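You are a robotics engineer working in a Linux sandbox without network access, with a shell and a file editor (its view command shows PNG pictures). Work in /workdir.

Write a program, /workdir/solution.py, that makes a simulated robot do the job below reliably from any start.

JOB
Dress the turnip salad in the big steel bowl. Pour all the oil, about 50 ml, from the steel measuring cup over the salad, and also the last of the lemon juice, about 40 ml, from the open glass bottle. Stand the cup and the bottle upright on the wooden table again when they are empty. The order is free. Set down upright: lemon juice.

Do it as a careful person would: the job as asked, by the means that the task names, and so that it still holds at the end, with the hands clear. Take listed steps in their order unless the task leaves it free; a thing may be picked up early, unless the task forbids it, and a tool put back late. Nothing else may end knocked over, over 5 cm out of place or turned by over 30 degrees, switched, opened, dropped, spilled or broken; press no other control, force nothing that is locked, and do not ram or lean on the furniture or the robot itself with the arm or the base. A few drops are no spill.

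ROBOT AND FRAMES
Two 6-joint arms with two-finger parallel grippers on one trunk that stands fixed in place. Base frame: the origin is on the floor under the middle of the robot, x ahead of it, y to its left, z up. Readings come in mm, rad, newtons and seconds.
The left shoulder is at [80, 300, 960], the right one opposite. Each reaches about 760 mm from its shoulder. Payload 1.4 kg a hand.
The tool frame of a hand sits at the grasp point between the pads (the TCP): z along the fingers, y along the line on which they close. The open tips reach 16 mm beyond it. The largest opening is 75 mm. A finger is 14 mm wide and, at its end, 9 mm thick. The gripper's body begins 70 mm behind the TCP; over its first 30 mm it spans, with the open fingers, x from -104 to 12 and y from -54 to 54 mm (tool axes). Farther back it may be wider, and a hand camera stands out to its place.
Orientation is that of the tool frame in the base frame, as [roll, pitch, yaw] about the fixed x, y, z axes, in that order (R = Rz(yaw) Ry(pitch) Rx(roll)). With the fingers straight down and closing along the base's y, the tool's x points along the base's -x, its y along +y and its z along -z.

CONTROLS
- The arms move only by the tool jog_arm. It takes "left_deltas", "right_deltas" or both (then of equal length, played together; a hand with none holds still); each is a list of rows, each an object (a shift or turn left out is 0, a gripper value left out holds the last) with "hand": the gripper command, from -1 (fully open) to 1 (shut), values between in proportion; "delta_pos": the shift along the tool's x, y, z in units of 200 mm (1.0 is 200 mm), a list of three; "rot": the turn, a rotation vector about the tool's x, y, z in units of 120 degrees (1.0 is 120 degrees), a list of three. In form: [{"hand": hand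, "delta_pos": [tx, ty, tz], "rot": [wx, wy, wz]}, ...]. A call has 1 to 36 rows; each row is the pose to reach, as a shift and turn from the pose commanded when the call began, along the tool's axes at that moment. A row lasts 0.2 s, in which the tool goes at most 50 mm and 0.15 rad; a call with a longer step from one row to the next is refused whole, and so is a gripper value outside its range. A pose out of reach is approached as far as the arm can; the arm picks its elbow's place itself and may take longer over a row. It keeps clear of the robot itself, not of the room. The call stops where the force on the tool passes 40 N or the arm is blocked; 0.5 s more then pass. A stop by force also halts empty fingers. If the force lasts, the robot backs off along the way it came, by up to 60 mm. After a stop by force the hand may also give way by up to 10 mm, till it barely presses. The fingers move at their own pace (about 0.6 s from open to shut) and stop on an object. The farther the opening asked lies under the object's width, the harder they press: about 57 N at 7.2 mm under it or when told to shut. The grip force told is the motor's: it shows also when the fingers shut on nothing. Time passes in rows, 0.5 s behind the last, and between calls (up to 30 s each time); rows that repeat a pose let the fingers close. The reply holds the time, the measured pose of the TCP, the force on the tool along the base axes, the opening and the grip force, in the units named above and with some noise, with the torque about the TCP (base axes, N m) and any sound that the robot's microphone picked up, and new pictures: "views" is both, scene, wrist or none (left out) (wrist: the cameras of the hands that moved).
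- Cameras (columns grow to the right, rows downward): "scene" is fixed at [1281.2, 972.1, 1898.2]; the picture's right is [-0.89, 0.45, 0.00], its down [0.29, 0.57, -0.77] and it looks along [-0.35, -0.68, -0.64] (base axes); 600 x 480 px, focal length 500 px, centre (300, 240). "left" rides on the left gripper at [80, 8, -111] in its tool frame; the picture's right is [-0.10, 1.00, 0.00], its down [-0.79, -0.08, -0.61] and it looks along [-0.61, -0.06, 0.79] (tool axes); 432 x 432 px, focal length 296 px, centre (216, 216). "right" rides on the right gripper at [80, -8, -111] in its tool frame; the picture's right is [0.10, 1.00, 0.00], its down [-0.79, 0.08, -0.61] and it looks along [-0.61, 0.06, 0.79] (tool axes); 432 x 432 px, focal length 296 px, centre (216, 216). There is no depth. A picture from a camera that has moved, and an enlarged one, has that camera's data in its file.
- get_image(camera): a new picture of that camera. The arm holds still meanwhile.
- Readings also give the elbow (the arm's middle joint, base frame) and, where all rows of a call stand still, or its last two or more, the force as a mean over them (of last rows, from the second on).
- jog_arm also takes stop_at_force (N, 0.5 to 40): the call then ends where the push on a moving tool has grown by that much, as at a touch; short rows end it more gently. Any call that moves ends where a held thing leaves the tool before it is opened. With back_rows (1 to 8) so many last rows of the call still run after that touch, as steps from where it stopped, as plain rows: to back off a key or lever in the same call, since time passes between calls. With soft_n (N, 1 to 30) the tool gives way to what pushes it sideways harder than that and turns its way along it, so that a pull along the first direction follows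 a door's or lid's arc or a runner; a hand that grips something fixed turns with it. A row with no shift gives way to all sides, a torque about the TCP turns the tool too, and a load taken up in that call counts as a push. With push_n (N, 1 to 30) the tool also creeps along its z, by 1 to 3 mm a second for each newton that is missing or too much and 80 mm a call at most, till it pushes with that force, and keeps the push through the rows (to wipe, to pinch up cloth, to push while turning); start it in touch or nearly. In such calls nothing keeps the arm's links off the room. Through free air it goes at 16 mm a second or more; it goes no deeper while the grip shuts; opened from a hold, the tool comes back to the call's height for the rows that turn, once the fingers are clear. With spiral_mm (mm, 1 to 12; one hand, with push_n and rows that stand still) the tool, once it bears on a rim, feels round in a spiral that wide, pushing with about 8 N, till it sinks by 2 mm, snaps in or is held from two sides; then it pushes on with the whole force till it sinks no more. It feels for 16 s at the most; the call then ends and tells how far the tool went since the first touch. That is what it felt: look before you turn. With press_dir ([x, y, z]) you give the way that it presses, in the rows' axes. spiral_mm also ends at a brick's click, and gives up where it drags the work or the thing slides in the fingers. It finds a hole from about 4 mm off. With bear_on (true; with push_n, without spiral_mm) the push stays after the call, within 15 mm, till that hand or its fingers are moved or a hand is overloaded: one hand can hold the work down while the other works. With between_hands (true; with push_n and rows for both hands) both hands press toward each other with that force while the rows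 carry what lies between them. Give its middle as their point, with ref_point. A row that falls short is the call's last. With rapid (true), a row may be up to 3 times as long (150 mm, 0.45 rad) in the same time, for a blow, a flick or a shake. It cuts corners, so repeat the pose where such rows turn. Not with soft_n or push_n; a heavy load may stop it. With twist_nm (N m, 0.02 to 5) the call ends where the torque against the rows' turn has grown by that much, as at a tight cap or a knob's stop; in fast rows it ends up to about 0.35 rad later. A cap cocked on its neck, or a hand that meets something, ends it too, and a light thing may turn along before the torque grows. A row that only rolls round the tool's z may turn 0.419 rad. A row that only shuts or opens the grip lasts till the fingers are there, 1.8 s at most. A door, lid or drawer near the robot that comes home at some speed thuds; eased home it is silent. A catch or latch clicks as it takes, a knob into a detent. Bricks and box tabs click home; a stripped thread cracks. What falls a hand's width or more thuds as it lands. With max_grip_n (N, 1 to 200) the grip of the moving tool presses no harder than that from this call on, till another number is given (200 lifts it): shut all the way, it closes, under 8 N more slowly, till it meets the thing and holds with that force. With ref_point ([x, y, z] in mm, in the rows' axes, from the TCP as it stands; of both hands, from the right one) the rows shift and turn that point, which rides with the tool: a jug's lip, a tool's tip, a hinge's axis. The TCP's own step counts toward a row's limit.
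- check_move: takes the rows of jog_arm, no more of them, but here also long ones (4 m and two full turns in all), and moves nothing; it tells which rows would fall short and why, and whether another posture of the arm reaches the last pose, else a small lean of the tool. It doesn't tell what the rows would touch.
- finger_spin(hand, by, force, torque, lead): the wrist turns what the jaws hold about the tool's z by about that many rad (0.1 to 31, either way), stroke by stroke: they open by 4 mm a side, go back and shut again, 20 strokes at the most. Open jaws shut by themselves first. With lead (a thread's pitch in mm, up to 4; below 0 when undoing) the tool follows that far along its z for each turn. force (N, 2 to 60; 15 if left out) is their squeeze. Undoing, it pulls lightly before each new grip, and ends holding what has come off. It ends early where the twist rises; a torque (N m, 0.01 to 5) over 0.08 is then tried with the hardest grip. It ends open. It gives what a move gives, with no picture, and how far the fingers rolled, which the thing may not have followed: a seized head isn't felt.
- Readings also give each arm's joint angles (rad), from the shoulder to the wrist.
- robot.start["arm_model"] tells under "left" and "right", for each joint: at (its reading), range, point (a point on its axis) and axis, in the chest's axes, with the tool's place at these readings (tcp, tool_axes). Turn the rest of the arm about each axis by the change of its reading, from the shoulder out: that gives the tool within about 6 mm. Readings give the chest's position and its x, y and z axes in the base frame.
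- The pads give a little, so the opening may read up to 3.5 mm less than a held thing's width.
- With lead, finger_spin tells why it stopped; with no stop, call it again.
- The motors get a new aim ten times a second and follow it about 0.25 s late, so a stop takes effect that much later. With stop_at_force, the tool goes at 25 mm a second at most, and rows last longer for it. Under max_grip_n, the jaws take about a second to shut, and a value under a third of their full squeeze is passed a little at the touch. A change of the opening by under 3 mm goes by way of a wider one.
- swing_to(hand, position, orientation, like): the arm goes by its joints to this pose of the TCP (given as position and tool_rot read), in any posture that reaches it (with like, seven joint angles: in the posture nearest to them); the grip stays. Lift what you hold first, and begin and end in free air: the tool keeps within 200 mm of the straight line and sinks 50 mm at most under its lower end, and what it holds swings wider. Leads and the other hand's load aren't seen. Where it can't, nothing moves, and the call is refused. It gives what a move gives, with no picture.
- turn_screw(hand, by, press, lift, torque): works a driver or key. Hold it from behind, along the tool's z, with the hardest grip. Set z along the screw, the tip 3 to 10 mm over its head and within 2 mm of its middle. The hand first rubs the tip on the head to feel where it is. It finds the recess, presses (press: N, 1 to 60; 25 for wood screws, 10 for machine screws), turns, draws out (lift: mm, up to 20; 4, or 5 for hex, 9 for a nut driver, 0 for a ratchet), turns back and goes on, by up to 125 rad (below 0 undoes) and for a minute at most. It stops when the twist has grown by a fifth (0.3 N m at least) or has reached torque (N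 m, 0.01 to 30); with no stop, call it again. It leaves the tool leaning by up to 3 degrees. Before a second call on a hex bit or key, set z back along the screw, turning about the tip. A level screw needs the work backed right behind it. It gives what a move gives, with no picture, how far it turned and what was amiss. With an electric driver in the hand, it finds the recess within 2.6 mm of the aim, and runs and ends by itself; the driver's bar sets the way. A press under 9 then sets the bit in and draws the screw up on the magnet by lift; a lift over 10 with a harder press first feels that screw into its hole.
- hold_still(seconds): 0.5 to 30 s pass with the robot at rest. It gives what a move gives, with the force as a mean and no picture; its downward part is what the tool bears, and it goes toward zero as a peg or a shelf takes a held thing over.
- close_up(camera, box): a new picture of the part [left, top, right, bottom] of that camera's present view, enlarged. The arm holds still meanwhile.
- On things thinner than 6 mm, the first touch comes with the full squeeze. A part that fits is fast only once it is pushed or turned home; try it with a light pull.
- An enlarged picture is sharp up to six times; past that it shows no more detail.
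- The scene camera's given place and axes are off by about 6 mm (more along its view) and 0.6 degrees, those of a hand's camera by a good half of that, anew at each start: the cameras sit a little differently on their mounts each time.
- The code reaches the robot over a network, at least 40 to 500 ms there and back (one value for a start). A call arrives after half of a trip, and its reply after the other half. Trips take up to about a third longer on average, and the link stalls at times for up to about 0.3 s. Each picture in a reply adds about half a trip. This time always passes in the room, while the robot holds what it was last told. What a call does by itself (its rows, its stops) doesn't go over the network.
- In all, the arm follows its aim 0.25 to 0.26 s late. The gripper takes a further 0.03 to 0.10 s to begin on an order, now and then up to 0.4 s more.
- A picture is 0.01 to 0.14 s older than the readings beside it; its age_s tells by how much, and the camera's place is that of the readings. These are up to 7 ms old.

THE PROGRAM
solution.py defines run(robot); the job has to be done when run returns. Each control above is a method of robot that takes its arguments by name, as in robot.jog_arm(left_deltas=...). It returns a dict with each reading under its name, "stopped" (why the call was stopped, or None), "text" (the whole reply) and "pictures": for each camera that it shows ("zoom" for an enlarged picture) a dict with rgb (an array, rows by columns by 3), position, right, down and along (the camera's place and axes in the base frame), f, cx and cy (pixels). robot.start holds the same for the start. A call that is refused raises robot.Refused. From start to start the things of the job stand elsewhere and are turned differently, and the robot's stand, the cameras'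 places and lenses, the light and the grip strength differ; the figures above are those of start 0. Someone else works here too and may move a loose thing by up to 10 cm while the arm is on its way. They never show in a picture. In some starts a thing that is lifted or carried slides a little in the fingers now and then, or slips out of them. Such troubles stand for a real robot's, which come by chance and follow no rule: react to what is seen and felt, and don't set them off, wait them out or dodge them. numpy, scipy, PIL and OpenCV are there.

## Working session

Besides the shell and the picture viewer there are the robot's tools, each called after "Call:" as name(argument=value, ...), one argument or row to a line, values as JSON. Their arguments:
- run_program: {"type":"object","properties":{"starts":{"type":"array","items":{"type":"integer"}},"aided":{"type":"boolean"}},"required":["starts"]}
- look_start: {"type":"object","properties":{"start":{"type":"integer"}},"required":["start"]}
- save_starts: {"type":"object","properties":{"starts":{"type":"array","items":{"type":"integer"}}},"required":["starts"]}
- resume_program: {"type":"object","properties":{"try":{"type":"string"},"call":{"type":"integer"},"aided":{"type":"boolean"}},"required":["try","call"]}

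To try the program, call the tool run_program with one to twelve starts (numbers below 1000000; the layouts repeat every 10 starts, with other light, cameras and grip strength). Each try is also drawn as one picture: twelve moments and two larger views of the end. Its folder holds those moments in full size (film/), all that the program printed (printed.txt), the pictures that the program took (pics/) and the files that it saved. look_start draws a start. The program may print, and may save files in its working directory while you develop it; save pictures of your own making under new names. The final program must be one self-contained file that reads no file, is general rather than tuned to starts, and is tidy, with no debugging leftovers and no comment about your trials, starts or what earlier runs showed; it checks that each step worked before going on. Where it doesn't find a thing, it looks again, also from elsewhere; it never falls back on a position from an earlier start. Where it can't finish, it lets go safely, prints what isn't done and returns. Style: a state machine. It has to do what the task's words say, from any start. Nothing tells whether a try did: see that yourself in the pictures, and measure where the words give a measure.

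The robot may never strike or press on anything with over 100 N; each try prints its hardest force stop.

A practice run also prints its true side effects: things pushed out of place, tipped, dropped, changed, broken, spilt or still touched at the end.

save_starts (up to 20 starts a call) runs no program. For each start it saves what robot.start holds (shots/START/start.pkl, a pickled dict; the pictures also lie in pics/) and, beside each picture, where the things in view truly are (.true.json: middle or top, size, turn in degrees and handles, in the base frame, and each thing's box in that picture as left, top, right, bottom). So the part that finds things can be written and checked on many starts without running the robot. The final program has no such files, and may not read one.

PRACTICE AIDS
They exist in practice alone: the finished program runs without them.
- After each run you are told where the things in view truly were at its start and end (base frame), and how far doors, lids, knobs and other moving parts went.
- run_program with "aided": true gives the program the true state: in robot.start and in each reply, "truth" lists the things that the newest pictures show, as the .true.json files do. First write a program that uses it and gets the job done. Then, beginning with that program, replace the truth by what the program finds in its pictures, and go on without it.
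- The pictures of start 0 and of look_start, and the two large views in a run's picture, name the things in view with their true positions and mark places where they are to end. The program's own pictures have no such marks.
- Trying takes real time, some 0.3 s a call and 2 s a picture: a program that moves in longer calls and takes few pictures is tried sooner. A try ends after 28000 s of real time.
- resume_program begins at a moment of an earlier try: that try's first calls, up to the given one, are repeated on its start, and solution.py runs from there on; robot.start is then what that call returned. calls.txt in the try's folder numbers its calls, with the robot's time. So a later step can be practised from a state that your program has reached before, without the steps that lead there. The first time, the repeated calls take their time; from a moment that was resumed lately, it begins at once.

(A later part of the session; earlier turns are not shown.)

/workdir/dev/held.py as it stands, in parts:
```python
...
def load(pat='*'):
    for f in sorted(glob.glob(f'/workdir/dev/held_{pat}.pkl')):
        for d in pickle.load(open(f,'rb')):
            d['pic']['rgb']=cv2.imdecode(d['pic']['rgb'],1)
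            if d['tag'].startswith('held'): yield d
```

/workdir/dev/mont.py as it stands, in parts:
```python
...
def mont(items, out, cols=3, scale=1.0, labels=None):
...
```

Call:
run_program(
  starts=[100020,203451,315672,426783,537894,648905,759016,860127,971238,82349],
)

```text
start 100020: the program ran to its end; ended at 305 s after 180 calls; force stops 0; side effects: none; picture: runs/025_start100020/film.png
truly, at the start (base frame, mm): measuring cup middle [642.0, 225.0, 916.0], turned -31.0 degrees; steel salad bowl middle [582.0, -75.0, 953.0], turned 85.0 degrees; prep table top [946.0, 58.0, 890.0], turned 90.0 degrees; lemon juice bottle middle [578.0, -412.0, 984.0], turned -101.0 degrees; small glass prep bowl middle [753.0, 370.0, 913.0], turned 90.0 degrees; lemon juice bottle cap middle [770.0, -330.0, 901.0], turned 90.0 degrees; small glass prep bowl middle [764.0, 473.0, 913.0], turned 130.0 degrees; measuring tablespoon middle [832.0, 163.0, 900.0], turned 38.0 degrees
truly, at the end (base frame, mm): measuring cup middle [656.0, 219.0, 916.0], turned -27.0 degrees; steel salad bowl middle [582.0, -75.0, 953.0], turned 85.0 degrees; prep table top [946.0, 58.0, 890.0], turned 90.0 degrees; lemon juice bottle middle [583.0, -416.0, 984.0], turned -102.0 degrees
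truly, parts that move: processor spindle turns from 0 (shut) to 360 (open) degrees: 0 at the start, 0 to 0 on the way, 0 at the end

start 203451: the program ran to its end; ended at 296 s after 179 calls; force stops 0; side effects: none; picture: runs/025_start203451/film.png
truly, at the start (base frame, mm): measuring cup middle [551.0, 387.0, 916.0], turned 64.0 degrees; steel salad bowl middle [537.0, -13.0, 953.0], turned -1.0 degrees; prep table top [896.0, 108.0, 890.0], turned 90.0 degrees; lemon juice bottle middle [568.0, -239.0, 984.0], turned -12.0 degrees; small glass prep bowl middle [714.0, 523.0, 913.0], turned 130.0 degrees; small glass prep bowl middle [703.0, 420.0, 913.0], turned 90.0 degrees; lemon juice bottle cap middle [720.0, -280.0, 901.0], turned 90.0 degrees
truly, at the end (base frame, mm): measuring cup middle [577.0, 397.0, 916.0], turned 65.0 degrees; steel salad bowl middle [537.0, -13.0, 953.0], turned -1.0 degrees; prep table top [896.0, 108.0, 890.0], turned 90.0 degrees; lemon juice bottle middle [574.0, -240.0, 984.0], turned -12.0 degrees
truly, parts that move: processor spindle turns from 0 (shut) to 360 (open) degrees: 0 at the start, 0 to 0 on the way, 0 at the end

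start 315672: the program ran to its end; ended at 293 s after 177 calls; force stops 0; side effects: none; picture: runs/025_start315672/film.png
truly, at the start (base frame, mm): measuring cup middle [485.0, 256.0, 916.0], turned -91.0 degrees; steel salad bowl middle [618.0, -22.0, 953.0], turned 90.0 degrees; prep table top [896.0, 58.0, 890.0], turned 90.0 degrees; lemon juice bottle middle [525.0, -233.0, 984.0], turned -73.0 degrees; small glass prep bowl middle [703.0, 370.0, 913.0], turned 90.0 degrees; lemon juice bottle cap middle [720.0, -330.0, 901.0], turned 90.0 degrees; small glass prep bowl middle [714.0, 473.0, 913.0], turned 130.0 degrees
truly, at the end (base frame, mm): measuring cup middle [489.0, 255.0, 916.0], turned -90.0 degrees; steel salad bowl middle [618.0, -22.0, 953.0], turned 90.0 degrees; prep table top [896.0, 58.0, 890.0], turned 90.0 degrees; lemon juice bottle middle [530.0, -232.0, 984.0], turned -72.0 degrees

start 426783: the program ran to its end; ended at 318 s after 184 calls; force stops 0; side effects: none; picture: runs/025_start426783/film.png
truly, at the start (base frame, mm): measuring cup middle [472.0, 189.0, 916.0], turned -86.0 degrees; steel salad bowl middle [544.0, -85.0, 953.0], turned -173.0 degrees; prep table top [896.0, 8.0, 890.0], turned 90.0 degrees; lemon juice bottle middle [509.0, -436.0, 984.0], turned 138.0 degrees; small glass prep bowl middle [703.0, 320.0, 913.0], turned 90.0 degrees; lemon juice bottle cap middle [720.0, -380.0, 901.0], turned 90.0 degrees; small glass prep bowl middle [714.0, 423.0, 913.0], turned 130.0 degrees
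truly, at the end (base frame, mm): measuring cup middle [482.0, 196.0, 916.0], turned -73.0 degrees; steel salad bowl middle [544.0, -85.0, 953.0], turned -173.0 degrees; prep table top [896.0, 8.0, 890.0], turned 90.0 degrees; lemon juice bottle middle [518.0, -442.0, 984.0], turned 138.0 degrees

start 537894: the program ran to its end; ended at 299 s after 177 calls; force stops 0; side effects: none; picture: runs/025_start537894/film.png
truly, at the start (base frame, mm): measuring cup middle [519.0, 277.0, 916.0], turned -108.0 degrees; steel salad bowl middle [514.0, -113.0, 953.0], turned -87.0 degrees; prep table top [846.0, 58.0, 890.0], turned 90.0 degrees; lemon juice bottle middle [554.0, -295.0, 984.0], turned -109.0 degrees; small glass prep bowl middle [653.0, 370.0, 913.0], turned 90.0 degrees; lemon juice bottle cap middle [670.0, -330.0, 901.0], turned 90.0 degrees; small glass prep bowl middle [664.0, 473.0, 913.0], turned 130.0 degrees; measuring tablespoon middle [732.0, 163.0, 900.0], turned 38.0 degrees; small glass prep bowl middle [749.0, 261.0, 913.0], turned 170.0 degrees
truly, at the end (base frame, mm): measuring cup middle [536.0, 278.0, 916.0], turned -105.0 degrees; steel salad bowl middle [514.0, -113.0, 953.0], turned -87.0 degrees; prep table top [846.0, 58.0, 890.0], turned 90.0 degrees; lemon juice bottle middle [565.0, -289.0, 984.0], turned -114.0 degrees; small glass prep bowl middle [653.0, 370.0, 913.0], turned 90.0 degrees
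truly, parts that move: processor spindle turns from 0 (shut) to 360 (open) degrees: 0 at the start, 0 to 0 on the way, 0 at the end

start 648905: the program ran to its end; ended at 329 s after 183 calls; force stops 0; side effects: none; picture: runs/025_start648905/film.png
truly, at the start (base frame, mm): measuring cup middle [515.0, 258.0, 916.0], turned -76.0 degrees; steel salad bowl middle [500.0, -65.0, 953.0], turned -2.0 degrees; prep table top [846.0, 58.0, 890.0], turned 90.0 degrees; lemon juice bottle middle [547.0, -256.0, 984.0], turned -50.0 degrees; small glass prep bowl middle [653.0, 370.0, 913.0], turned 90.0 degrees; lemon juice bottle cap middle [670.0, -330.0, 901.0], turned 90.0 degrees; small glass prep bowl middle [664.0, 473.0, 913.0], turned 130.0 degrees; measuring tablespoon middle [732.0, 163.0, 900.0], turned 38.0 degrees; small glass prep bowl middle [749.0, 261.0, 913.0], turned 170.0 degrees
truly, at the end (base frame, mm): measuring cup middle [522.0, 262.0, 916.0], turned -68.0 degrees; steel salad bowl middle [500.0, -65.0, 953.0], turned -2.0 degrees; prep table top [846.0, 58.0, 890.0], turned 90.0 degrees; lemon juice bottle middle [559.0, -258.0, 984.0], turned -49.0 degrees; small glass prep bowl middle [653.0, 370.0, 913.0], turned 90.0 degrees
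truly, parts that move: processor spindle turns from 0 (shut) to 360 (open) degrees: 0 at the start, 0 to 0 on the way, 0 at the end

start 759016: the program ran to its end; ended at 372 s after 220 calls; force stops 0; side effects: none; picture: runs/025_start759016/film.png
truly, at the start (base frame, mm): measuring cup middle [536.0, 310.0, 916.0], turned -46.0 degrees; steel salad bowl middle [570.0, -33.0, 953.0], turned 90.0 degrees; prep table top [896.0, 108.0, 890.0], turned 90.0 degrees; lemon juice bottle middle [471.0, -268.0, 984.0], turned 121.0 degrees; small glass prep bowl middle [703.0, 420.0, 913.0], turned 90.0 degrees; lemon juice bottle cap middle [720.0, -280.0, 901.0], turned 90.0 degrees
truly, at the end (base frame, mm): measuring cup middle [546.0, 295.0, 916.0], turned -62.0 degrees; steel salad bowl middle [570.0, -33.0, 953.0], turned 91.0 degrees; prep table top [896.0, 108.0, 890.0], turned 90.0 degrees; lemon juice bottle middle [482.0, -266.0, 984.0], turned 117.0 degrees
measuring cup: it has slid in the fingers

start 860127: the program ran to its end; ended at 317 s after 187 calls; force stops 0; side effects: none; picture: runs/025_start860127/film.png
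truly, at the start (base frame, mm): measuring cup middle [553.0, 208.0, 916.0], turned 56.0 degrees; steel salad bowl middle [568.0, -22.0, 953.0], turned 90.0 degrees; prep table top [846.0, 58.0, 890.0], turned 90.0 degrees; lemon juice bottle middle [498.0, -192.0, 984.0], turned -175.0 degrees; small glass prep bowl middle [653.0, 370.0, 913.0], turned 90.0 degrees; lemon juice bottle cap middle [670.0, -330.0, 901.0], turned 90.0 degrees; small glass prep bowl middle [664.0, 473.0, 913.0], turned 130.0 degrees; measuring tablespoon middle [732.0, 163.0, 900.0], turned 38.0 degrees; small glass prep bowl middle [749.0, 261.0, 913.0], turned 170.0 degrees
truly, at the end (base frame, mm): measuring cup middle [563.0, 186.0, 916.0], turned 52.0 degrees; steel salad bowl middle [568.0, -22.0, 953.0], turned 90.0 degrees; prep table top [846.0, 58.0, 890.0], turned 90.0 degrees; lemon juice bottle middle [505.0, -191.0, 984.0], turned -175.0 degrees; small glass prep bowl middle [653.0, 370.0, 913.0], turned 90.0 degrees

start 971238: the program ran to its end; ended at 312 s after 186 calls; force stops 0; side effects: none; picture: runs/025_start971238/film.png
truly, at the start (base frame, mm): measuring cup middle [456.0, 289.0, 916.0], turned -85.0 degrees; steel salad bowl middle [544.0, -27.0, 953.0], turned -105.0 degrees; prep table top [896.0, 58.0, 890.0], turned 90.0 degrees; lemon juice bottle middle [540.0, -269.0, 984.0], turned -104.0 degrees; small glass prep bowl middle [703.0, 370.0, 913.0], turned 90.0 degrees; lemon juice bottle cap middle [720.0, -330.0, 901.0], turned 90.0 degrees; small glass prep bowl middle [714.0, 473.0, 913.0], turned 130.0 degrees
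truly, at the end (base frame, mm): measuring cup middle [487.0, 292.0, 916.0], turned -80.0 degrees; steel salad bowl middle [544.0, -27.0, 953.0], turned -104.0 degrees; prep table top [896.0, 58.0, 890.0], turned 90.0 degrees; lemon juice bottle middle [549.0, -264.0, 984.0], turned -102.0 degrees

start 82349: the program ran to its end; ended at 304 s after 179 calls; force stops 0; side effects: none; picture: runs/025_start82349/film.png
truly, at the start (base frame, mm): measuring cup middle [540.0, 248.0, 916.0], turned -38.0 degrees; steel salad bowl middle [532.0, -11.0, 953.0], turned -84.0 degrees; prep table top [896.0, 58.0, 890.0], turned 90.0 degrees; lemon juice bottle middle [531.0, -205.0, 984.0], turned -38.0 degrees; small glass prep bowl middle [703.0, 370.0, 913.0], turned 90.0 degrees; lemon juice bottle cap middle [720.0, -330.0, 901.0], turned 90.0 degrees; small glass prep bowl middle [714.0, 473.0, 913.0], turned 130.0 degrees
truly, at the end (base frame, mm): measuring cup middle [547.0, 240.0, 916.0], turned -52.0 degrees; steel salad bowl middle [532.0, -11.0, 953.0], turned -84.0 degrees; prep table top [896.0, 58.0, 890.0], turned 90.0 degrees; lemon juice bottle middle [533.0, -200.0, 984.0], turned -46.0 degrees
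```

```bash
cd /workdir; ls runs/025_start100020 runs/025_start100020/film; ls runs/025_start100020/pics | tail -20; cat dev/mont.py; for d in runs/025_*; do echo $d; cat $d/printed.txt; done
```

```text
runs/025_start100020:
calls.txt
film
film.png
pics
printed.txt
solution.py

runs/025_start100020/film:
00_0s.png
01_17s.png
02_45s.png
03_63s.png
04_81s.png
05_99s.png
06_127s.png
07_151s.png
08_182s.png
09_216s.png
10_273s.png
11_305s.png
167_zoom.json
167_zoom.png
174_zoom.json
174_zoom.png
175_zoom.json
175_zoom.png
179_zoom.json
179_zoom.png
180_zoom.json
180_zoom.png
191_zoom.json
191_zoom.png
192_zoom.json
192_zoom.png
211_right.json
211_right.png
212_zoom.json
212_zoom.png
213_zoom.json
213_zoom.png
import sys, numpy as np
from PIL import Image, ImageDraw
def mont(items, out, cols=3, scale=1.0, labels=None):
    ims=[(Image.open(i).convert('RGB') if isinstance(i,str) else Image.fromarray(i)) for i in items]
    ims=[i.resize((int(i.width*scale),int(i.height*scale)),Image.LANCZOS) if scale!=1 else i for i in ims]
    w=max(i.width for i in ims); h=max(i.height for i in ims); rows=(len(ims)+cols-1)//cols
    M=Image.new('RGB',(w*cols,h*rows)); d=ImageDraw.Draw(M)
    for k,i in enumerate(ims):
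        M.paste(i,((k%cols)*w,(k//cols)*h))
        l=labels[k] if labels else (items[k].split('/')[-1] if isinstance(items[k],str) else '')
        d.text(((k%cols)*w+3,(k//cols)*h+3),str(l),fill=(255,0,255))
    M.save(out)
if __name__=='__main__':
    mont(sys.argv[4:],sys.argv[1],int(sys.argv[2]),float(sys.argv[3]))
runs/025_start100020
runs/025_start203451
runs/025_start315672
runs/025_start426783
runs/025_start537894
runs/025_start648905
runs/025_start759016
measuring cup: it has slid in the fingers
runs/025_start82349
runs/025_start860127
runs/025_start971238
```

View /workdir/runs/025_start759016/film.png

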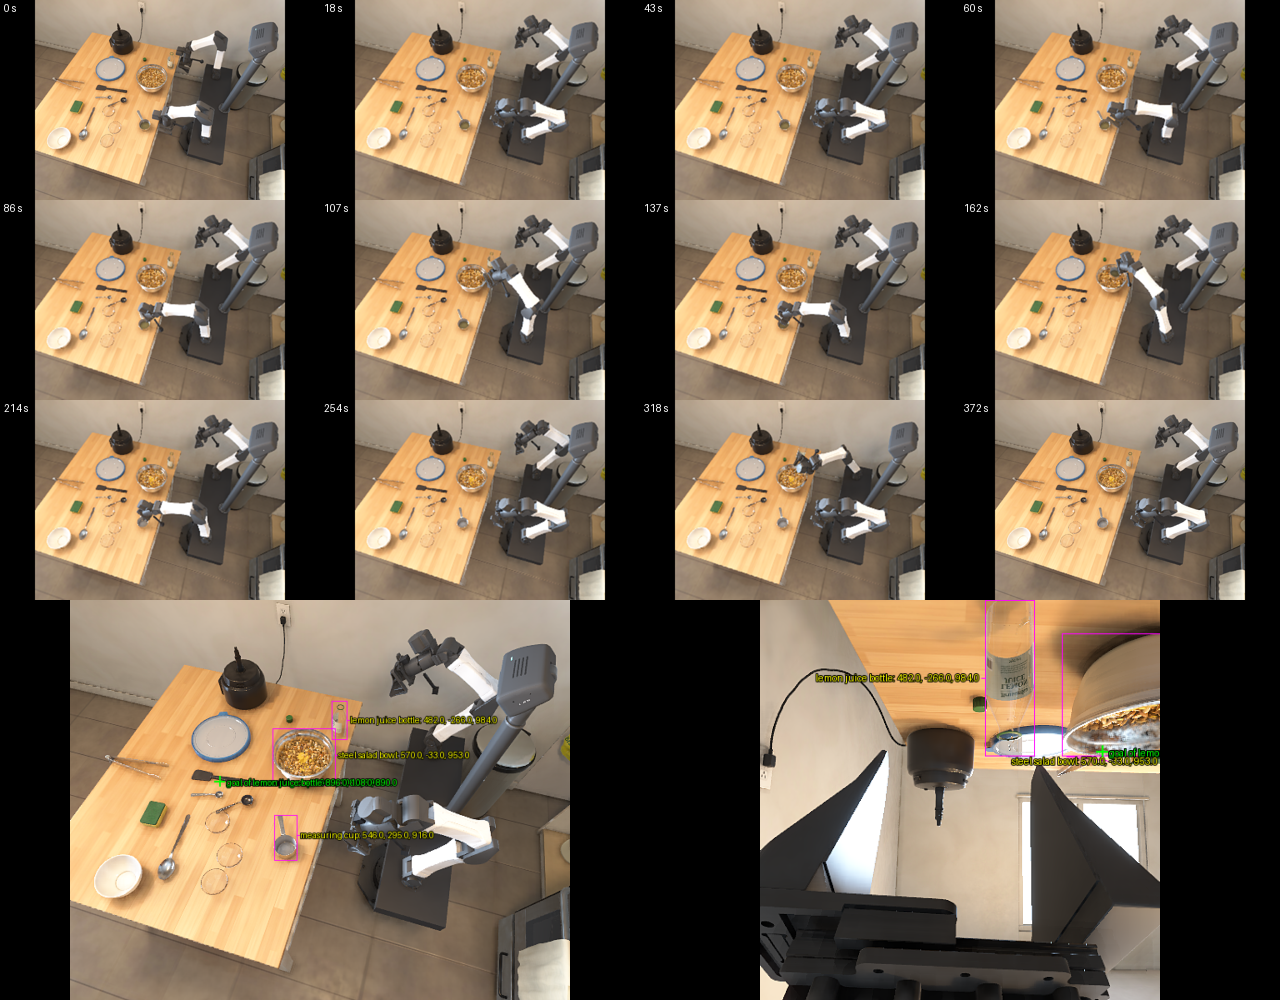

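```bash
cd /workdir; cat runs/025_start100020/calls.txt | grep -n -i "image\|close_up" | cut -c1-130 | sed -n '1,200p' | awk 'NR>22' | head -60; cat runs/025_start100020/pics/213_zoom.json
```

```text
25:25 33.6 s close_up
26:26 34.3 s close_up
28:28 39.0 s get_image
29:29 39.3 s close_up
30:30 40.1 s close_up
31:31 41.5 s close_up
32:32 42.2 s close_up
33:33 43.7 s close_up
34:34 44.5 s close_up
35:35 45.7 s close_up
36:36 46.3 s close_up
38:38 50.3 s get_image
39:39 50.6 s close_up
40:40 51.7 s close_up
42:42 57.3 s close_up
43:43 58.0 s close_up
47:47 63.5 s get_image
50:50 67.0 s get_image
55:55 75.1 s close_up
56:56 75.8 s close_up
61:61 89.7 s close_up
62:62 90.4 s close_up
64:64 93.6 s close_up
65:65 94.3 s close_up
76:76 127.3 s close_up
77:77 127.9 s close_up
95:95 159.0 s get_image
96:96 159.3 s close_up
97:97 160.4 s close_up
99:99 165.9 s close_up
100:100 166.5 s close_up
102:102 171.0 s get_image
103:103 171.3 s close_up
104:104 172.3 s close_up
105:105 173.7 s close_up
106:106 174.4 s close_up
107:107 176.0 s close_up
108:108 176.8 s close_up
109:109 178.0 s close_up
110:110 178.6 s close_up
112:112 182.6 s get_image
113:113 182.9 s close_up
114:114 184.6 s close_up
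116:116 189.8 s close_up
117:117 190.5 s close_up
119:119 193.5 s get_image
121:121 195.7 s get_image
125:125 201.0 s get_image
127:127 203.7 s get_image
129:129 206.2 s get_image
133:133 212.5 s get_image
136:136 215.8 s get_image
137:137 216.3 s close_up
138:138 216.9 s close_up
144:144 231.6 s close_up
145:145 232.3 s close_up
149:149 240.7 s close_up
150:150 241.4 s close_up
159:159 267.1 s close_up
160:160 267.9 s close_up
{"position": [255.6, -348.0, 1192.6], "right": [0.1474, 0.9878, -0.0517], "down": [0.2925, 0.0064, 0.9563], "along": [0.9448, -0.1561, -0.2879], "f": 784.9, "cx": 249.1, "cy": 365.7, "age_s": 0.118}
```

```bash
cd /workdir; cat > dev/endviews.py <<'E'
import sys, glob, json, re, os, numpy as np
from PIL import Image
sys.path.insert(0,'/workdir/dev')
from mont import mont
run=sys.argv[1]
BOWL={0:(582,-75),1:(537,-13),2:(618,-22),3:(544,-85),4:(514,-113),5:(500,-65),6:(570,-33),7:(568,-22),8:(544,-27),9:(532,-11)}
cups=[];bots=[];bowls=[];labs=[]
for d in sorted(glob.glob(f'/workdir/runs/{run}_start*'),key=lambda d:int(d.split('start')[1])%10):
    st=int(d.split('start')[1]); fs=sorted(glob.glob(d+'/pics/*.png'),key=lambda f:int(os.path.basename(f).split('_')[0]))
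    J=[json.load(open(f[:-4]+'.json')) if os.path.exists(f[:-4]+'.json') else None for f in fs]
    hand=[i for i,f in enumerate(fs) if f.endswith('zoom.png') and J[i] and 'position' in J[i] and J[i]['position'][2]<1600]
    lastleft=max(i for i,f in enumerate(fs) if f.endswith('left.png'))
    nxt=min([i for i in range(lastleft+1,len(fs)) if i not in hand]+[len(fs)])
    rz=lambda f:np.array(Image.open(f).convert('RGB').resize((300,300),Image.LANCZOS))
    cups.append(rz(fs[nxt-1])); bots.append(rz(fs[hand[-1]])[::-1,::-1].copy()); labs.append(st)
    cups[-1]=cups[-1][::-1,::-1].copy()
    last=sorted(glob.glob(d+'/film/*.png'))[-1]; bowls.append(np.array(Image.open(last).convert('RGB').crop((110,60,400,350)).resize((435,435),Image.LANCZOS)))
mont(cups+bots,'/workdir/v/a.png',5,1.0,labs+labs); mont(bowls,'/workdir/v/b.png',4,1.0,labs)
E
python dev/endviews.py 025
```

```text
(no output)
```

View /workdir/v/a.png

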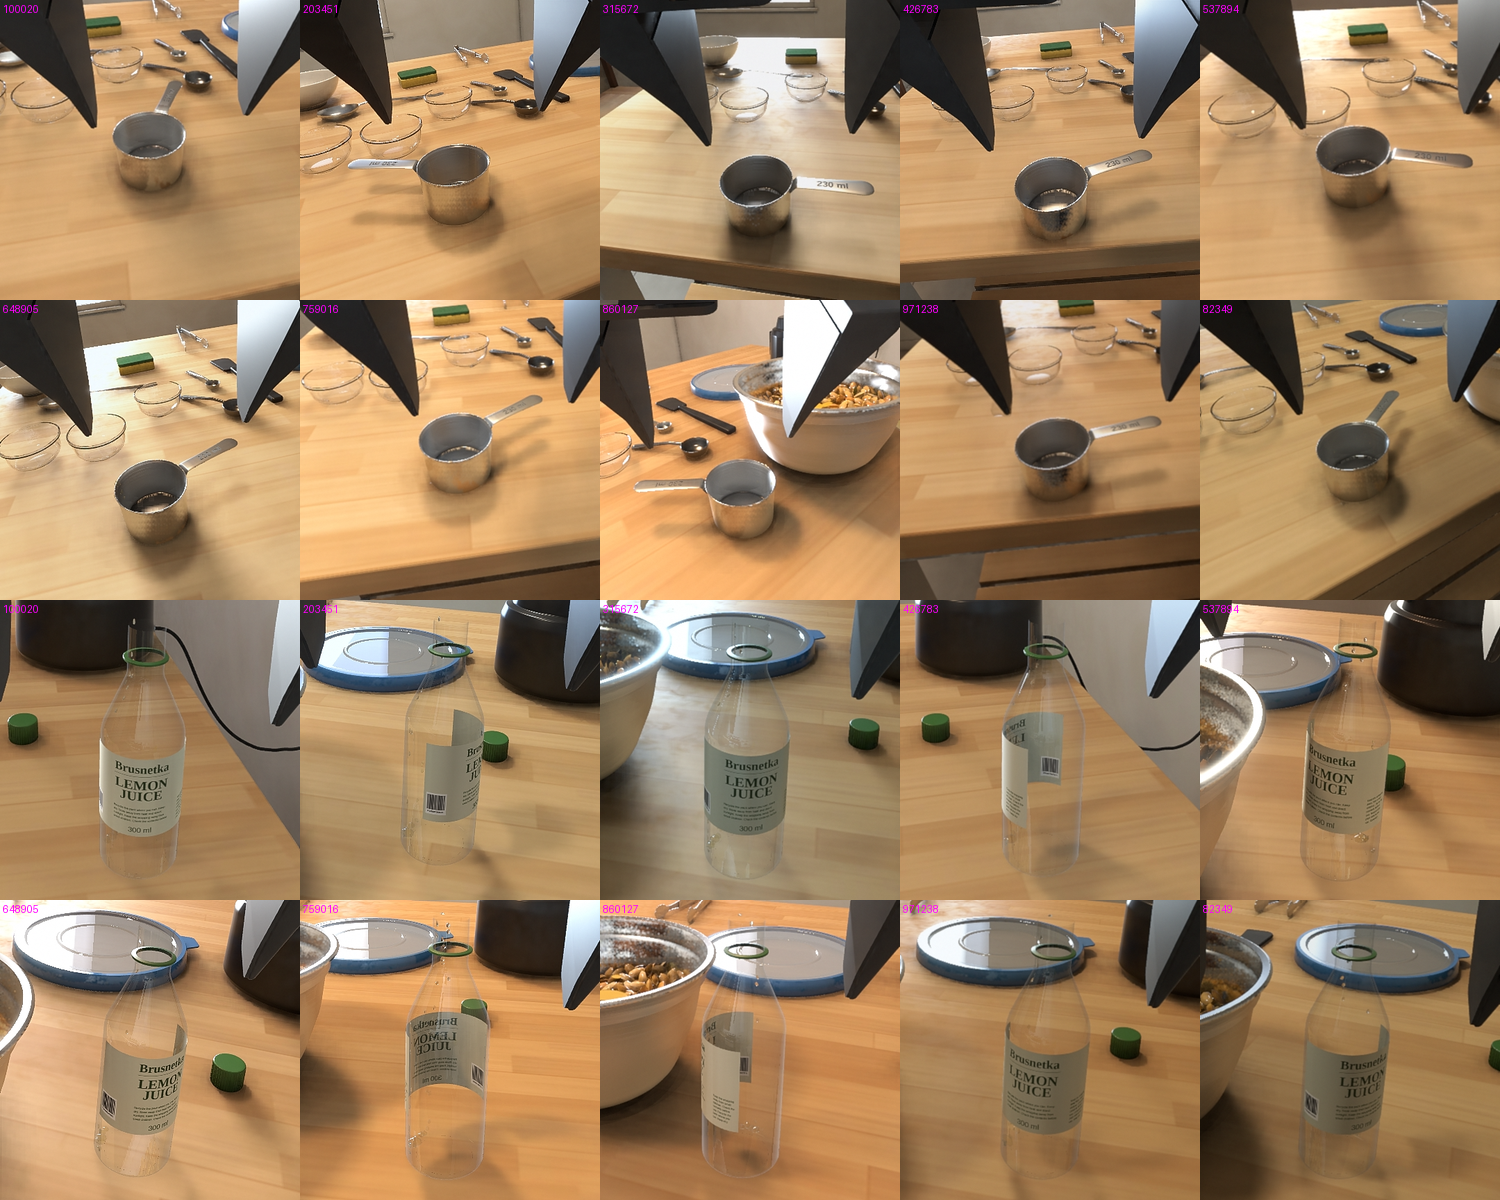

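View /workdir/v/b.png

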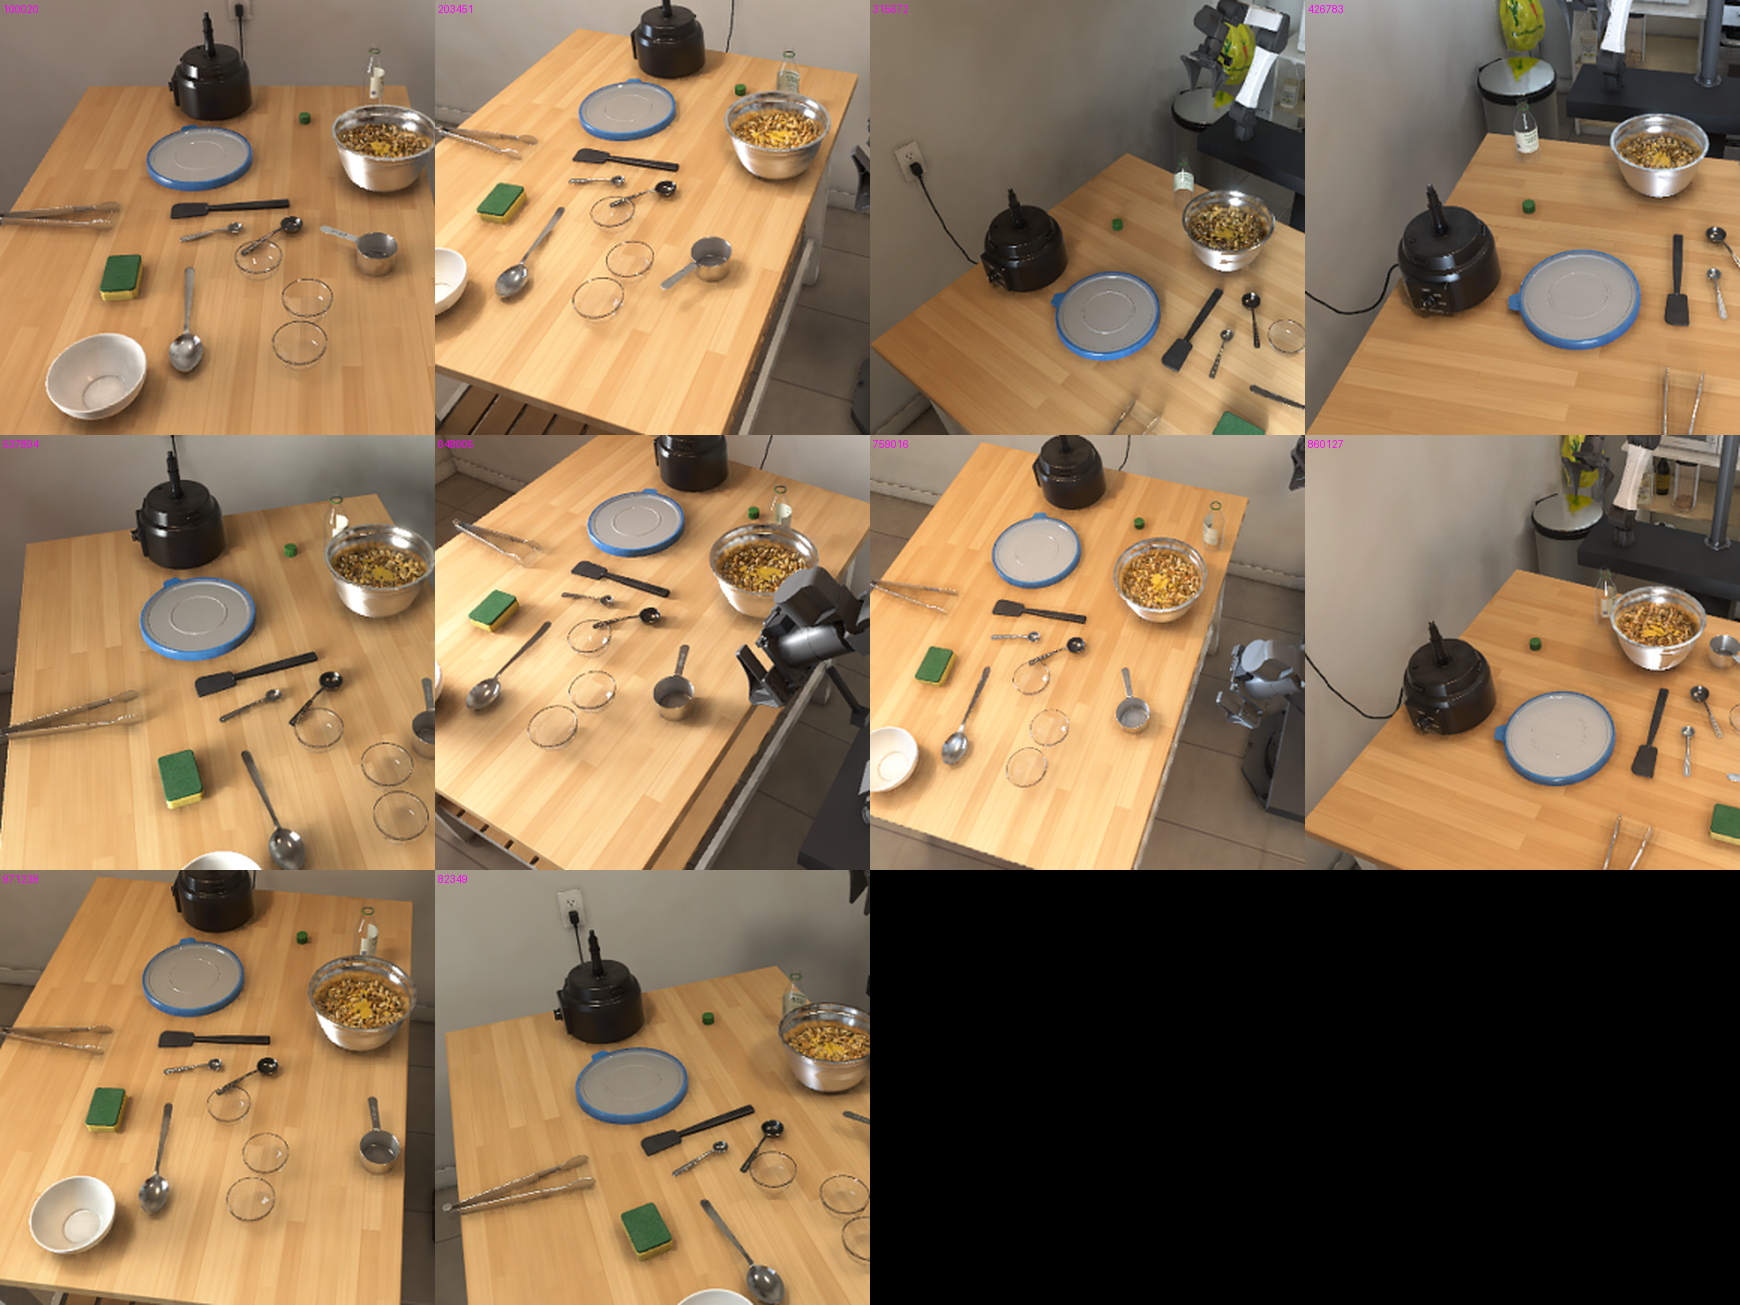

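Call:
run_program(
  starts=[14730,129861,236412,347583,451694,562735,673846,784957,895068,906179,387260,692513],
)

```text
start 14730: the program ran to its end; ended at 300 s after 184 calls; force stops 0; side effects: none; picture: runs/026_start14730/film.png
truly, at the start (base frame, mm): measuring cup middle [642.0, 225.0, 916.0], turned -31.0 degrees; steel salad bowl middle [582.0, -75.0, 953.0], turned 85.0 degrees; prep table top [946.0, 58.0, 890.0], turned 90.0 degrees; lemon juice bottle middle [578.0, -412.0, 984.0], turned -101.0 degrees; small glass prep bowl middle [753.0, 370.0, 913.0], turned 90.0 degrees; lemon juice bottle cap middle [770.0, -330.0, 901.0], turned 90.0 degrees; small glass prep bowl middle [764.0, 473.0, 913.0], turned 130.0 degrees; measuring tablespoon middle [832.0, 163.0, 900.0], turned 38.0 degrees
truly, at the end (base frame, mm): measuring cup middle [650.0, 228.0, 916.0], turned -27.0 degrees; steel salad bowl middle [582.0, -75.0, 953.0], turned 85.0 degrees; prep table top [946.0, 58.0, 890.0], turned 90.0 degrees; lemon juice bottle middle [584.0, -414.0, 984.0], turned -102.0 degrees
truly, parts that move: processor spindle turns from 0 (shut) to 360 (open) degrees: 0 at the start, 0 to 0 on the way, 0 at the end

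start 129861: the program ran to its end; ended at 293 s after 186 calls; force stops 0; side effects: none; picture: runs/026_start129861/film.png
truly, at the start (base frame, mm): measuring cup middle [551.0, 387.0, 916.0], turned 64.0 degrees; steel salad bowl middle [537.0, -13.0, 953.0], turned -1.0 degrees; prep table top [896.0, 108.0, 890.0], turned 90.0 degrees; lemon juice bottle middle [568.0, -239.0, 984.0], turned -12.0 degrees; small glass prep bowl middle [714.0, 523.0, 913.0], turned 130.0 degrees; small glass prep bowl middle [703.0, 420.0, 913.0], turned 90.0 degrees; lemon juice bottle cap middle [720.0, -280.0, 901.0], turned 90.0 degrees
truly, at the end (base frame, mm): measuring cup middle [576.0, 373.0, 916.0], turned 61.0 degrees; steel salad bowl middle [537.0, -13.0, 953.0], turned -1.0 degrees; prep table top [896.0, 108.0, 890.0], turned 90.0 degrees; lemon juice bottle middle [577.0, -234.0, 984.0], turned -11.0 degrees
truly, parts that move: processor spindle turns from 0 (shut) to 360 (open) degrees: 0 at the start, 0 to 0 on the way, 0 at the end

start 236412: the program ran to its end; ended at 332 s after 225 calls; force stops 0; side effects: none; picture: runs/026_start236412/film.png
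truly, at the start (base frame, mm): measuring cup middle [485.0, 256.0, 916.0], turned -91.0 degrees; steel salad bowl middle [618.0, -22.0, 953.0], turned 90.0 degrees; prep table top [896.0, 58.0, 890.0], turned 90.0 degrees; lemon juice bottle middle [525.0, -233.0, 984.0], turned -73.0 degrees; small glass prep bowl middle [703.0, 370.0, 913.0], turned 90.0 degrees; lemon juice bottle cap middle [720.0, -330.0, 901.0], turned 90.0 degrees; small glass prep bowl middle [714.0, 473.0, 913.0], turned 130.0 degrees
truly, at the end (base frame, mm): measuring cup middle [491.0, 251.0, 916.0], turned -96.0 degrees; steel salad bowl middle [618.0, -22.0, 953.0], turned 90.0 degrees; prep table top [896.0, 58.0, 890.0], turned 90.0 degrees; lemon juice bottle middle [522.0, -237.0, 984.0], turned -69.0 degrees
bottle: it has slid in the fingers

start 347583: the program ran to its end; ended at 330 s after 183 calls; force stops 0; side effects: none; picture: runs/026_start347583/film.png
truly, at the start (base frame, mm): measuring cup middle [472.0, 189.0, 916.0], turned -86.0 degrees; steel salad bowl middle [544.0, -85.0, 953.0], turned -173.0 degrees; prep table top [896.0, 8.0, 890.0], turned 90.0 degrees; lemon juice bottle middle [509.0, -436.0, 984.0], turned 138.0 degrees; small glass prep bowl middle [703.0, 320.0, 913.0], turned 90.0 degrees; lemon juice bottle cap middle [720.0, -380.0, 901.0], turned 90.0 degrees; small glass prep bowl middle [714.0, 423.0, 913.0], turned 130.0 degrees
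truly, at the end (base frame, mm): measuring cup middle [478.0, 189.0, 916.0], turned -87.0 degrees; steel salad bowl middle [544.0, -85.0, 953.0], turned -173.0 degrees; prep table top [896.0, 8.0, 890.0], turned 90.0 degrees; lemon juice bottle middle [518.0, -439.0, 984.0], turned 138.0 degrees

start 451694: the program ran to its end; ended at 280 s after 187 calls; force stops 0; side effects: none; picture: runs/026_start451694/film.png
truly, at the start (base frame, mm): measuring cup middle [519.0, 277.0, 916.0], turned -108.0 degrees; steel salad bowl middle [514.0, -113.0, 953.0], turned -87.0 degrees; prep table top [846.0, 58.0, 890.0], turned 90.0 degrees; lemon juice bottle middle [554.0, -295.0, 984.0], turned -109.0 degrees; small glass prep bowl middle [653.0, 370.0, 913.0], turned 90.0 degrees; lemon juice bottle cap middle [670.0, -330.0, 901.0], turned 90.0 degrees; small glass prep bowl middle [664.0, 473.0, 913.0], turned 130.0 degrees; measuring tablespoon middle [732.0, 163.0, 900.0], turned 38.0 degrees; small glass prep bowl middle [749.0, 261.0, 913.0], turned 170.0 degrees
truly, at the end (base frame, mm): measuring cup middle [528.0, 278.0, 916.0], turned -109.0 degrees; steel salad bowl middle [514.0, -113.0, 953.0], turned -87.0 degrees; prep table top [846.0, 58.0, 890.0], turned 90.0 degrees; lemon juice bottle middle [556.0, -292.0, 984.0], turned -108.0 degrees; small glass prep bowl middle [653.0, 370.0, 913.0], turned 90.0 degrees
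truly, parts that move: processor spindle turns from 0 (shut) to 360 (open) degrees: 0 at the start, 0 to 0 on the way, 0 at the end

start 562735: the program ran to its end; ended at 310 s after 176 calls; force stops 0; side effects: none; picture: runs/026_start562735/film.png
truly, at the start (base frame, mm): measuring cup middle [515.0, 258.0, 916.0], turned -76.0 degrees; steel salad bowl middle [500.0, -65.0, 953.0], turned -2.0 degrees; prep table top [846.0, 58.0, 890.0], turned 90.0 degrees; lemon juice bottle middle [547.0, -256.0, 984.0], turned -50.0 degrees; small glass prep bowl middle [653.0, 370.0, 913.0], turned 90.0 degrees; lemon juice bottle cap middle [670.0, -330.0, 901.0], turned 90.0 degrees; small glass prep bowl middle [664.0, 473.0, 913.0], turned 130.0 degrees; measuring tablespoon middle [732.0, 163.0, 900.0], turned 38.0 degrees; small glass prep bowl middle [749.0, 261.0, 913.0], turned 170.0 degrees
truly, at the end (base frame, mm): measuring cup middle [521.0, 258.0, 916.0], turned -69.0 degrees; steel salad bowl middle [500.0, -65.0, 953.0], turned -2.0 degrees; prep table top [846.0, 58.0, 890.0], turned 90.0 degrees; lemon juice bottle middle [556.0, -257.0, 984.0], turned -49.0 degrees; small glass prep bowl middle [653.0, 370.0, 913.0], turned 90.0 degrees
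truly, parts that move: processor spindle turns from 0 (shut) to 360 (open) degrees: 0 at the start, 0 to 0 on the way, 0 at the end

start 673846: the program ran to its end; ended at 334 s after 179 calls; force stops 0; side effects: none; picture: runs/026_start673846/film.png
truly, at the start (base frame, mm): measuring cup middle [536.0, 310.0, 916.0], turned -46.0 degrees; steel salad bowl middle [570.0, -33.0, 953.0], turned 90.0 degrees; prep table top [896.0, 108.0, 890.0], turned 90.0 degrees; lemon juice bottle middle [471.0, -268.0, 984.0], turned 121.0 degrees; small glass prep bowl middle [703.0, 420.0, 913.0], turned 90.0 degrees; lemon juice bottle cap middle [720.0, -280.0, 901.0], turned 90.0 degrees
truly, at the end (base frame, mm): measuring cup middle [544.0, 315.0, 916.0], turned -40.0 degrees; steel salad bowl middle [570.0, -33.0, 953.0], turned 91.0 degrees; prep table top [896.0, 108.0, 890.0], turned 90.0 degrees; lemon juice bottle middle [481.0, -269.0, 984.0], turned 112.0 degrees
truly, parts that move: processor spindle turns from 0 (shut) to 360 (open) degrees: 0 at the start, 0 to 0 on the way, 0 at the end

start 784957: the program ran to its end; ended at 335 s after 166 calls; force stops 0; side effects: none; picture: runs/026_start784957/film.png
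truly, at the start (base frame, mm): measuring cup middle [553.0, 208.0, 916.0], turned 56.0 degrees; steel salad bowl middle [568.0, -22.0, 953.0], turned 90.0 degrees; prep table top [846.0, 58.0, 890.0], turned 90.0 degrees; lemon juice bottle middle [498.0, -192.0, 984.0], turned -175.0 degrees; small glass prep bowl middle [653.0, 370.0, 913.0], turned 90.0 degrees; lemon juice bottle cap middle [670.0, -330.0, 901.0], turned 90.0 degrees; small glass prep bowl middle [664.0, 473.0, 913.0], turned 130.0 degrees; measuring tablespoon middle [732.0, 163.0, 900.0], turned 38.0 degrees; small glass prep bowl middle [749.0, 261.0, 913.0], turned 170.0 degrees
truly, at the end (base frame, mm): measuring cup middle [562.0, 207.0, 916.0], turned 57.0 degrees; steel salad bowl middle [568.0, -22.0, 953.0], turned 90.0 degrees; prep table top [846.0, 58.0, 890.0], turned 90.0 degrees; lemon juice bottle middle [501.0, -189.0, 984.0], turned -170.0 degrees

start 895068: the program ran to its end; ended at 294 s after 181 calls; force stops 0; side effects: none; picture: runs/026_start895068/film.png
truly, at the start (base frame, mm): measuring cup middle [456.0, 289.0, 916.0], turned -85.0 degrees; steel salad bowl middle [544.0, -27.0, 953.0], turned -105.0 degrees; prep table top [896.0, 58.0, 890.0], turned 90.0 degrees; lemon juice bottle middle [540.0, -269.0, 984.0], turned -104.0 degrees; small glass prep bowl middle [703.0, 370.0, 913.0], turned 90.0 degrees; lemon juice bottle cap middle [720.0, -330.0, 901.0], turned 90.0 degrees; small glass prep bowl middle [714.0, 473.0, 913.0], turned 130.0 degrees
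truly, at the end (base frame, mm): measuring cup middle [460.0, 288.0, 916.0], turned -86.0 degrees; steel salad bowl middle [544.0, -27.0, 953.0], turned -104.0 degrees; prep table top [896.0, 58.0, 890.0], turned 90.0 degrees; lemon juice bottle middle [550.0, -274.0, 984.0], turned -104.0 degrees

start 906179: the program ran to its end; ended at 281 s after 180 calls; force stops 0; side effects: none; picture: runs/026_start906179/film.png
truly, at the start (base frame, mm): measuring cup middle [540.0, 248.0, 916.0], turned -38.0 degrees; steel salad bowl middle [532.0, -11.0, 953.0], turned -84.0 degrees; prep table top [896.0, 58.0, 890.0], turned 90.0 degrees; lemon juice bottle middle [531.0, -205.0, 984.0], turned -38.0 degrees; small glass prep bowl middle [703.0, 370.0, 913.0], turned 90.0 degrees; lemon juice bottle cap middle [720.0, -330.0, 901.0], turned 90.0 degrees; small glass prep bowl middle [714.0, 473.0, 913.0], turned 130.0 degrees
truly, at the end (base frame, mm): measuring cup middle [547.0, 241.0, 916.0], turned -39.0 degrees; steel salad bowl middle [532.0, -11.0, 953.0], turned -84.0 degrees; prep table top [896.0, 58.0, 890.0], turned 90.0 degrees; lemon juice bottle middle [532.0, -204.0, 984.0], turned -39.0 degrees

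start 387260: the program ran to its end; ended at 266 s after 182 calls; force stops 0; side effects: none; picture: runs/026_start387260/film.png
truly, at the start (base frame, mm): measuring cup middle [642.0, 225.0, 916.0], turned -31.0 degrees; steel salad bowl middle [582.0, -75.0, 953.0], turned 85.0 degrees; prep table top [946.0, 58.0, 890.0], turned 90.0 degrees; lemon juice bottle middle [578.0, -412.0, 984.0], turned -101.0 degrees; small glass prep bowl middle [753.0, 370.0, 913.0], turned 90.0 degrees; lemon juice bottle cap middle [770.0, -330.0, 901.0], turned 90.0 degrees; small glass prep bowl middle [764.0, 473.0, 913.0], turned 130.0 degrees; measuring tablespoon middle [832.0, 163.0, 900.0], turned 38.0 degrees
truly, at the end (base frame, mm): measuring cup middle [645.0, 225.0, 916.0], turned -32.0 degrees; steel salad bowl middle [582.0, -75.0, 953.0], turned 85.0 degrees; prep table top [946.0, 58.0, 890.0], turned 90.0 degrees; lemon juice bottle middle [589.0, -416.0, 984.0], turned -99.0 degrees
truly, parts that move: processor spindle turns from 0 (shut) to 360 (open) degrees: 0 at the start, 0 to 0 on the way, 0 at the end

start 692513: the program ran to its end; ended at 346 s after 180 calls; force stops 0; side effects: none; picture: runs/026_start692513/film.png
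truly, at the start (base frame, mm): measuring cup middle [472.0, 189.0, 916.0], turned -86.0 degrees; steel salad bowl middle [544.0, -85.0, 953.0], turned -173.0 degrees; prep table top [896.0, 8.0, 890.0], turned 90.0 degrees; lemon juice bottle middle [509.0, -436.0, 984.0], turned 138.0 degrees; small glass prep bowl middle [703.0, 320.0, 913.0], turned 90.0 degrees; lemon juice bottle cap middle [720.0, -380.0, 901.0], turned 90.0 degrees; small glass prep bowl middle [714.0, 423.0, 913.0], turned 130.0 degrees
truly, at the end (base frame, mm): measuring cup middle [492.0, 202.0, 916.0], turned -84.0 degrees; steel salad bowl middle [544.0, -85.0, 953.0], turned -173.0 degrees; prep table top [896.0, 8.0, 890.0], turned 90.0 degrees; lemon juice bottle middle [519.0, -440.0, 984.0], turned 138.0 degrees
```

```bash
cd /workdir; python dev/endviews.py 026; for d in runs/026_*; do echo $d $(cat $d/printed.txt); done; cmp solution.py runs/026_start14730/solution.py && cmp solution.py runs/025_start100020/solution.py && echo unchanged
```

```text
runs/026_start129861
runs/026_start14730
runs/026_start236412 bottle: it has slid in the fingers
runs/026_start347583
runs/026_start387260
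runs/026_start451694
runs/026_start562735
runs/026_start673846
runs/026_start692513
runs/026_start784957
runs/026_start895068
runs/026_start906179
unchanged
```

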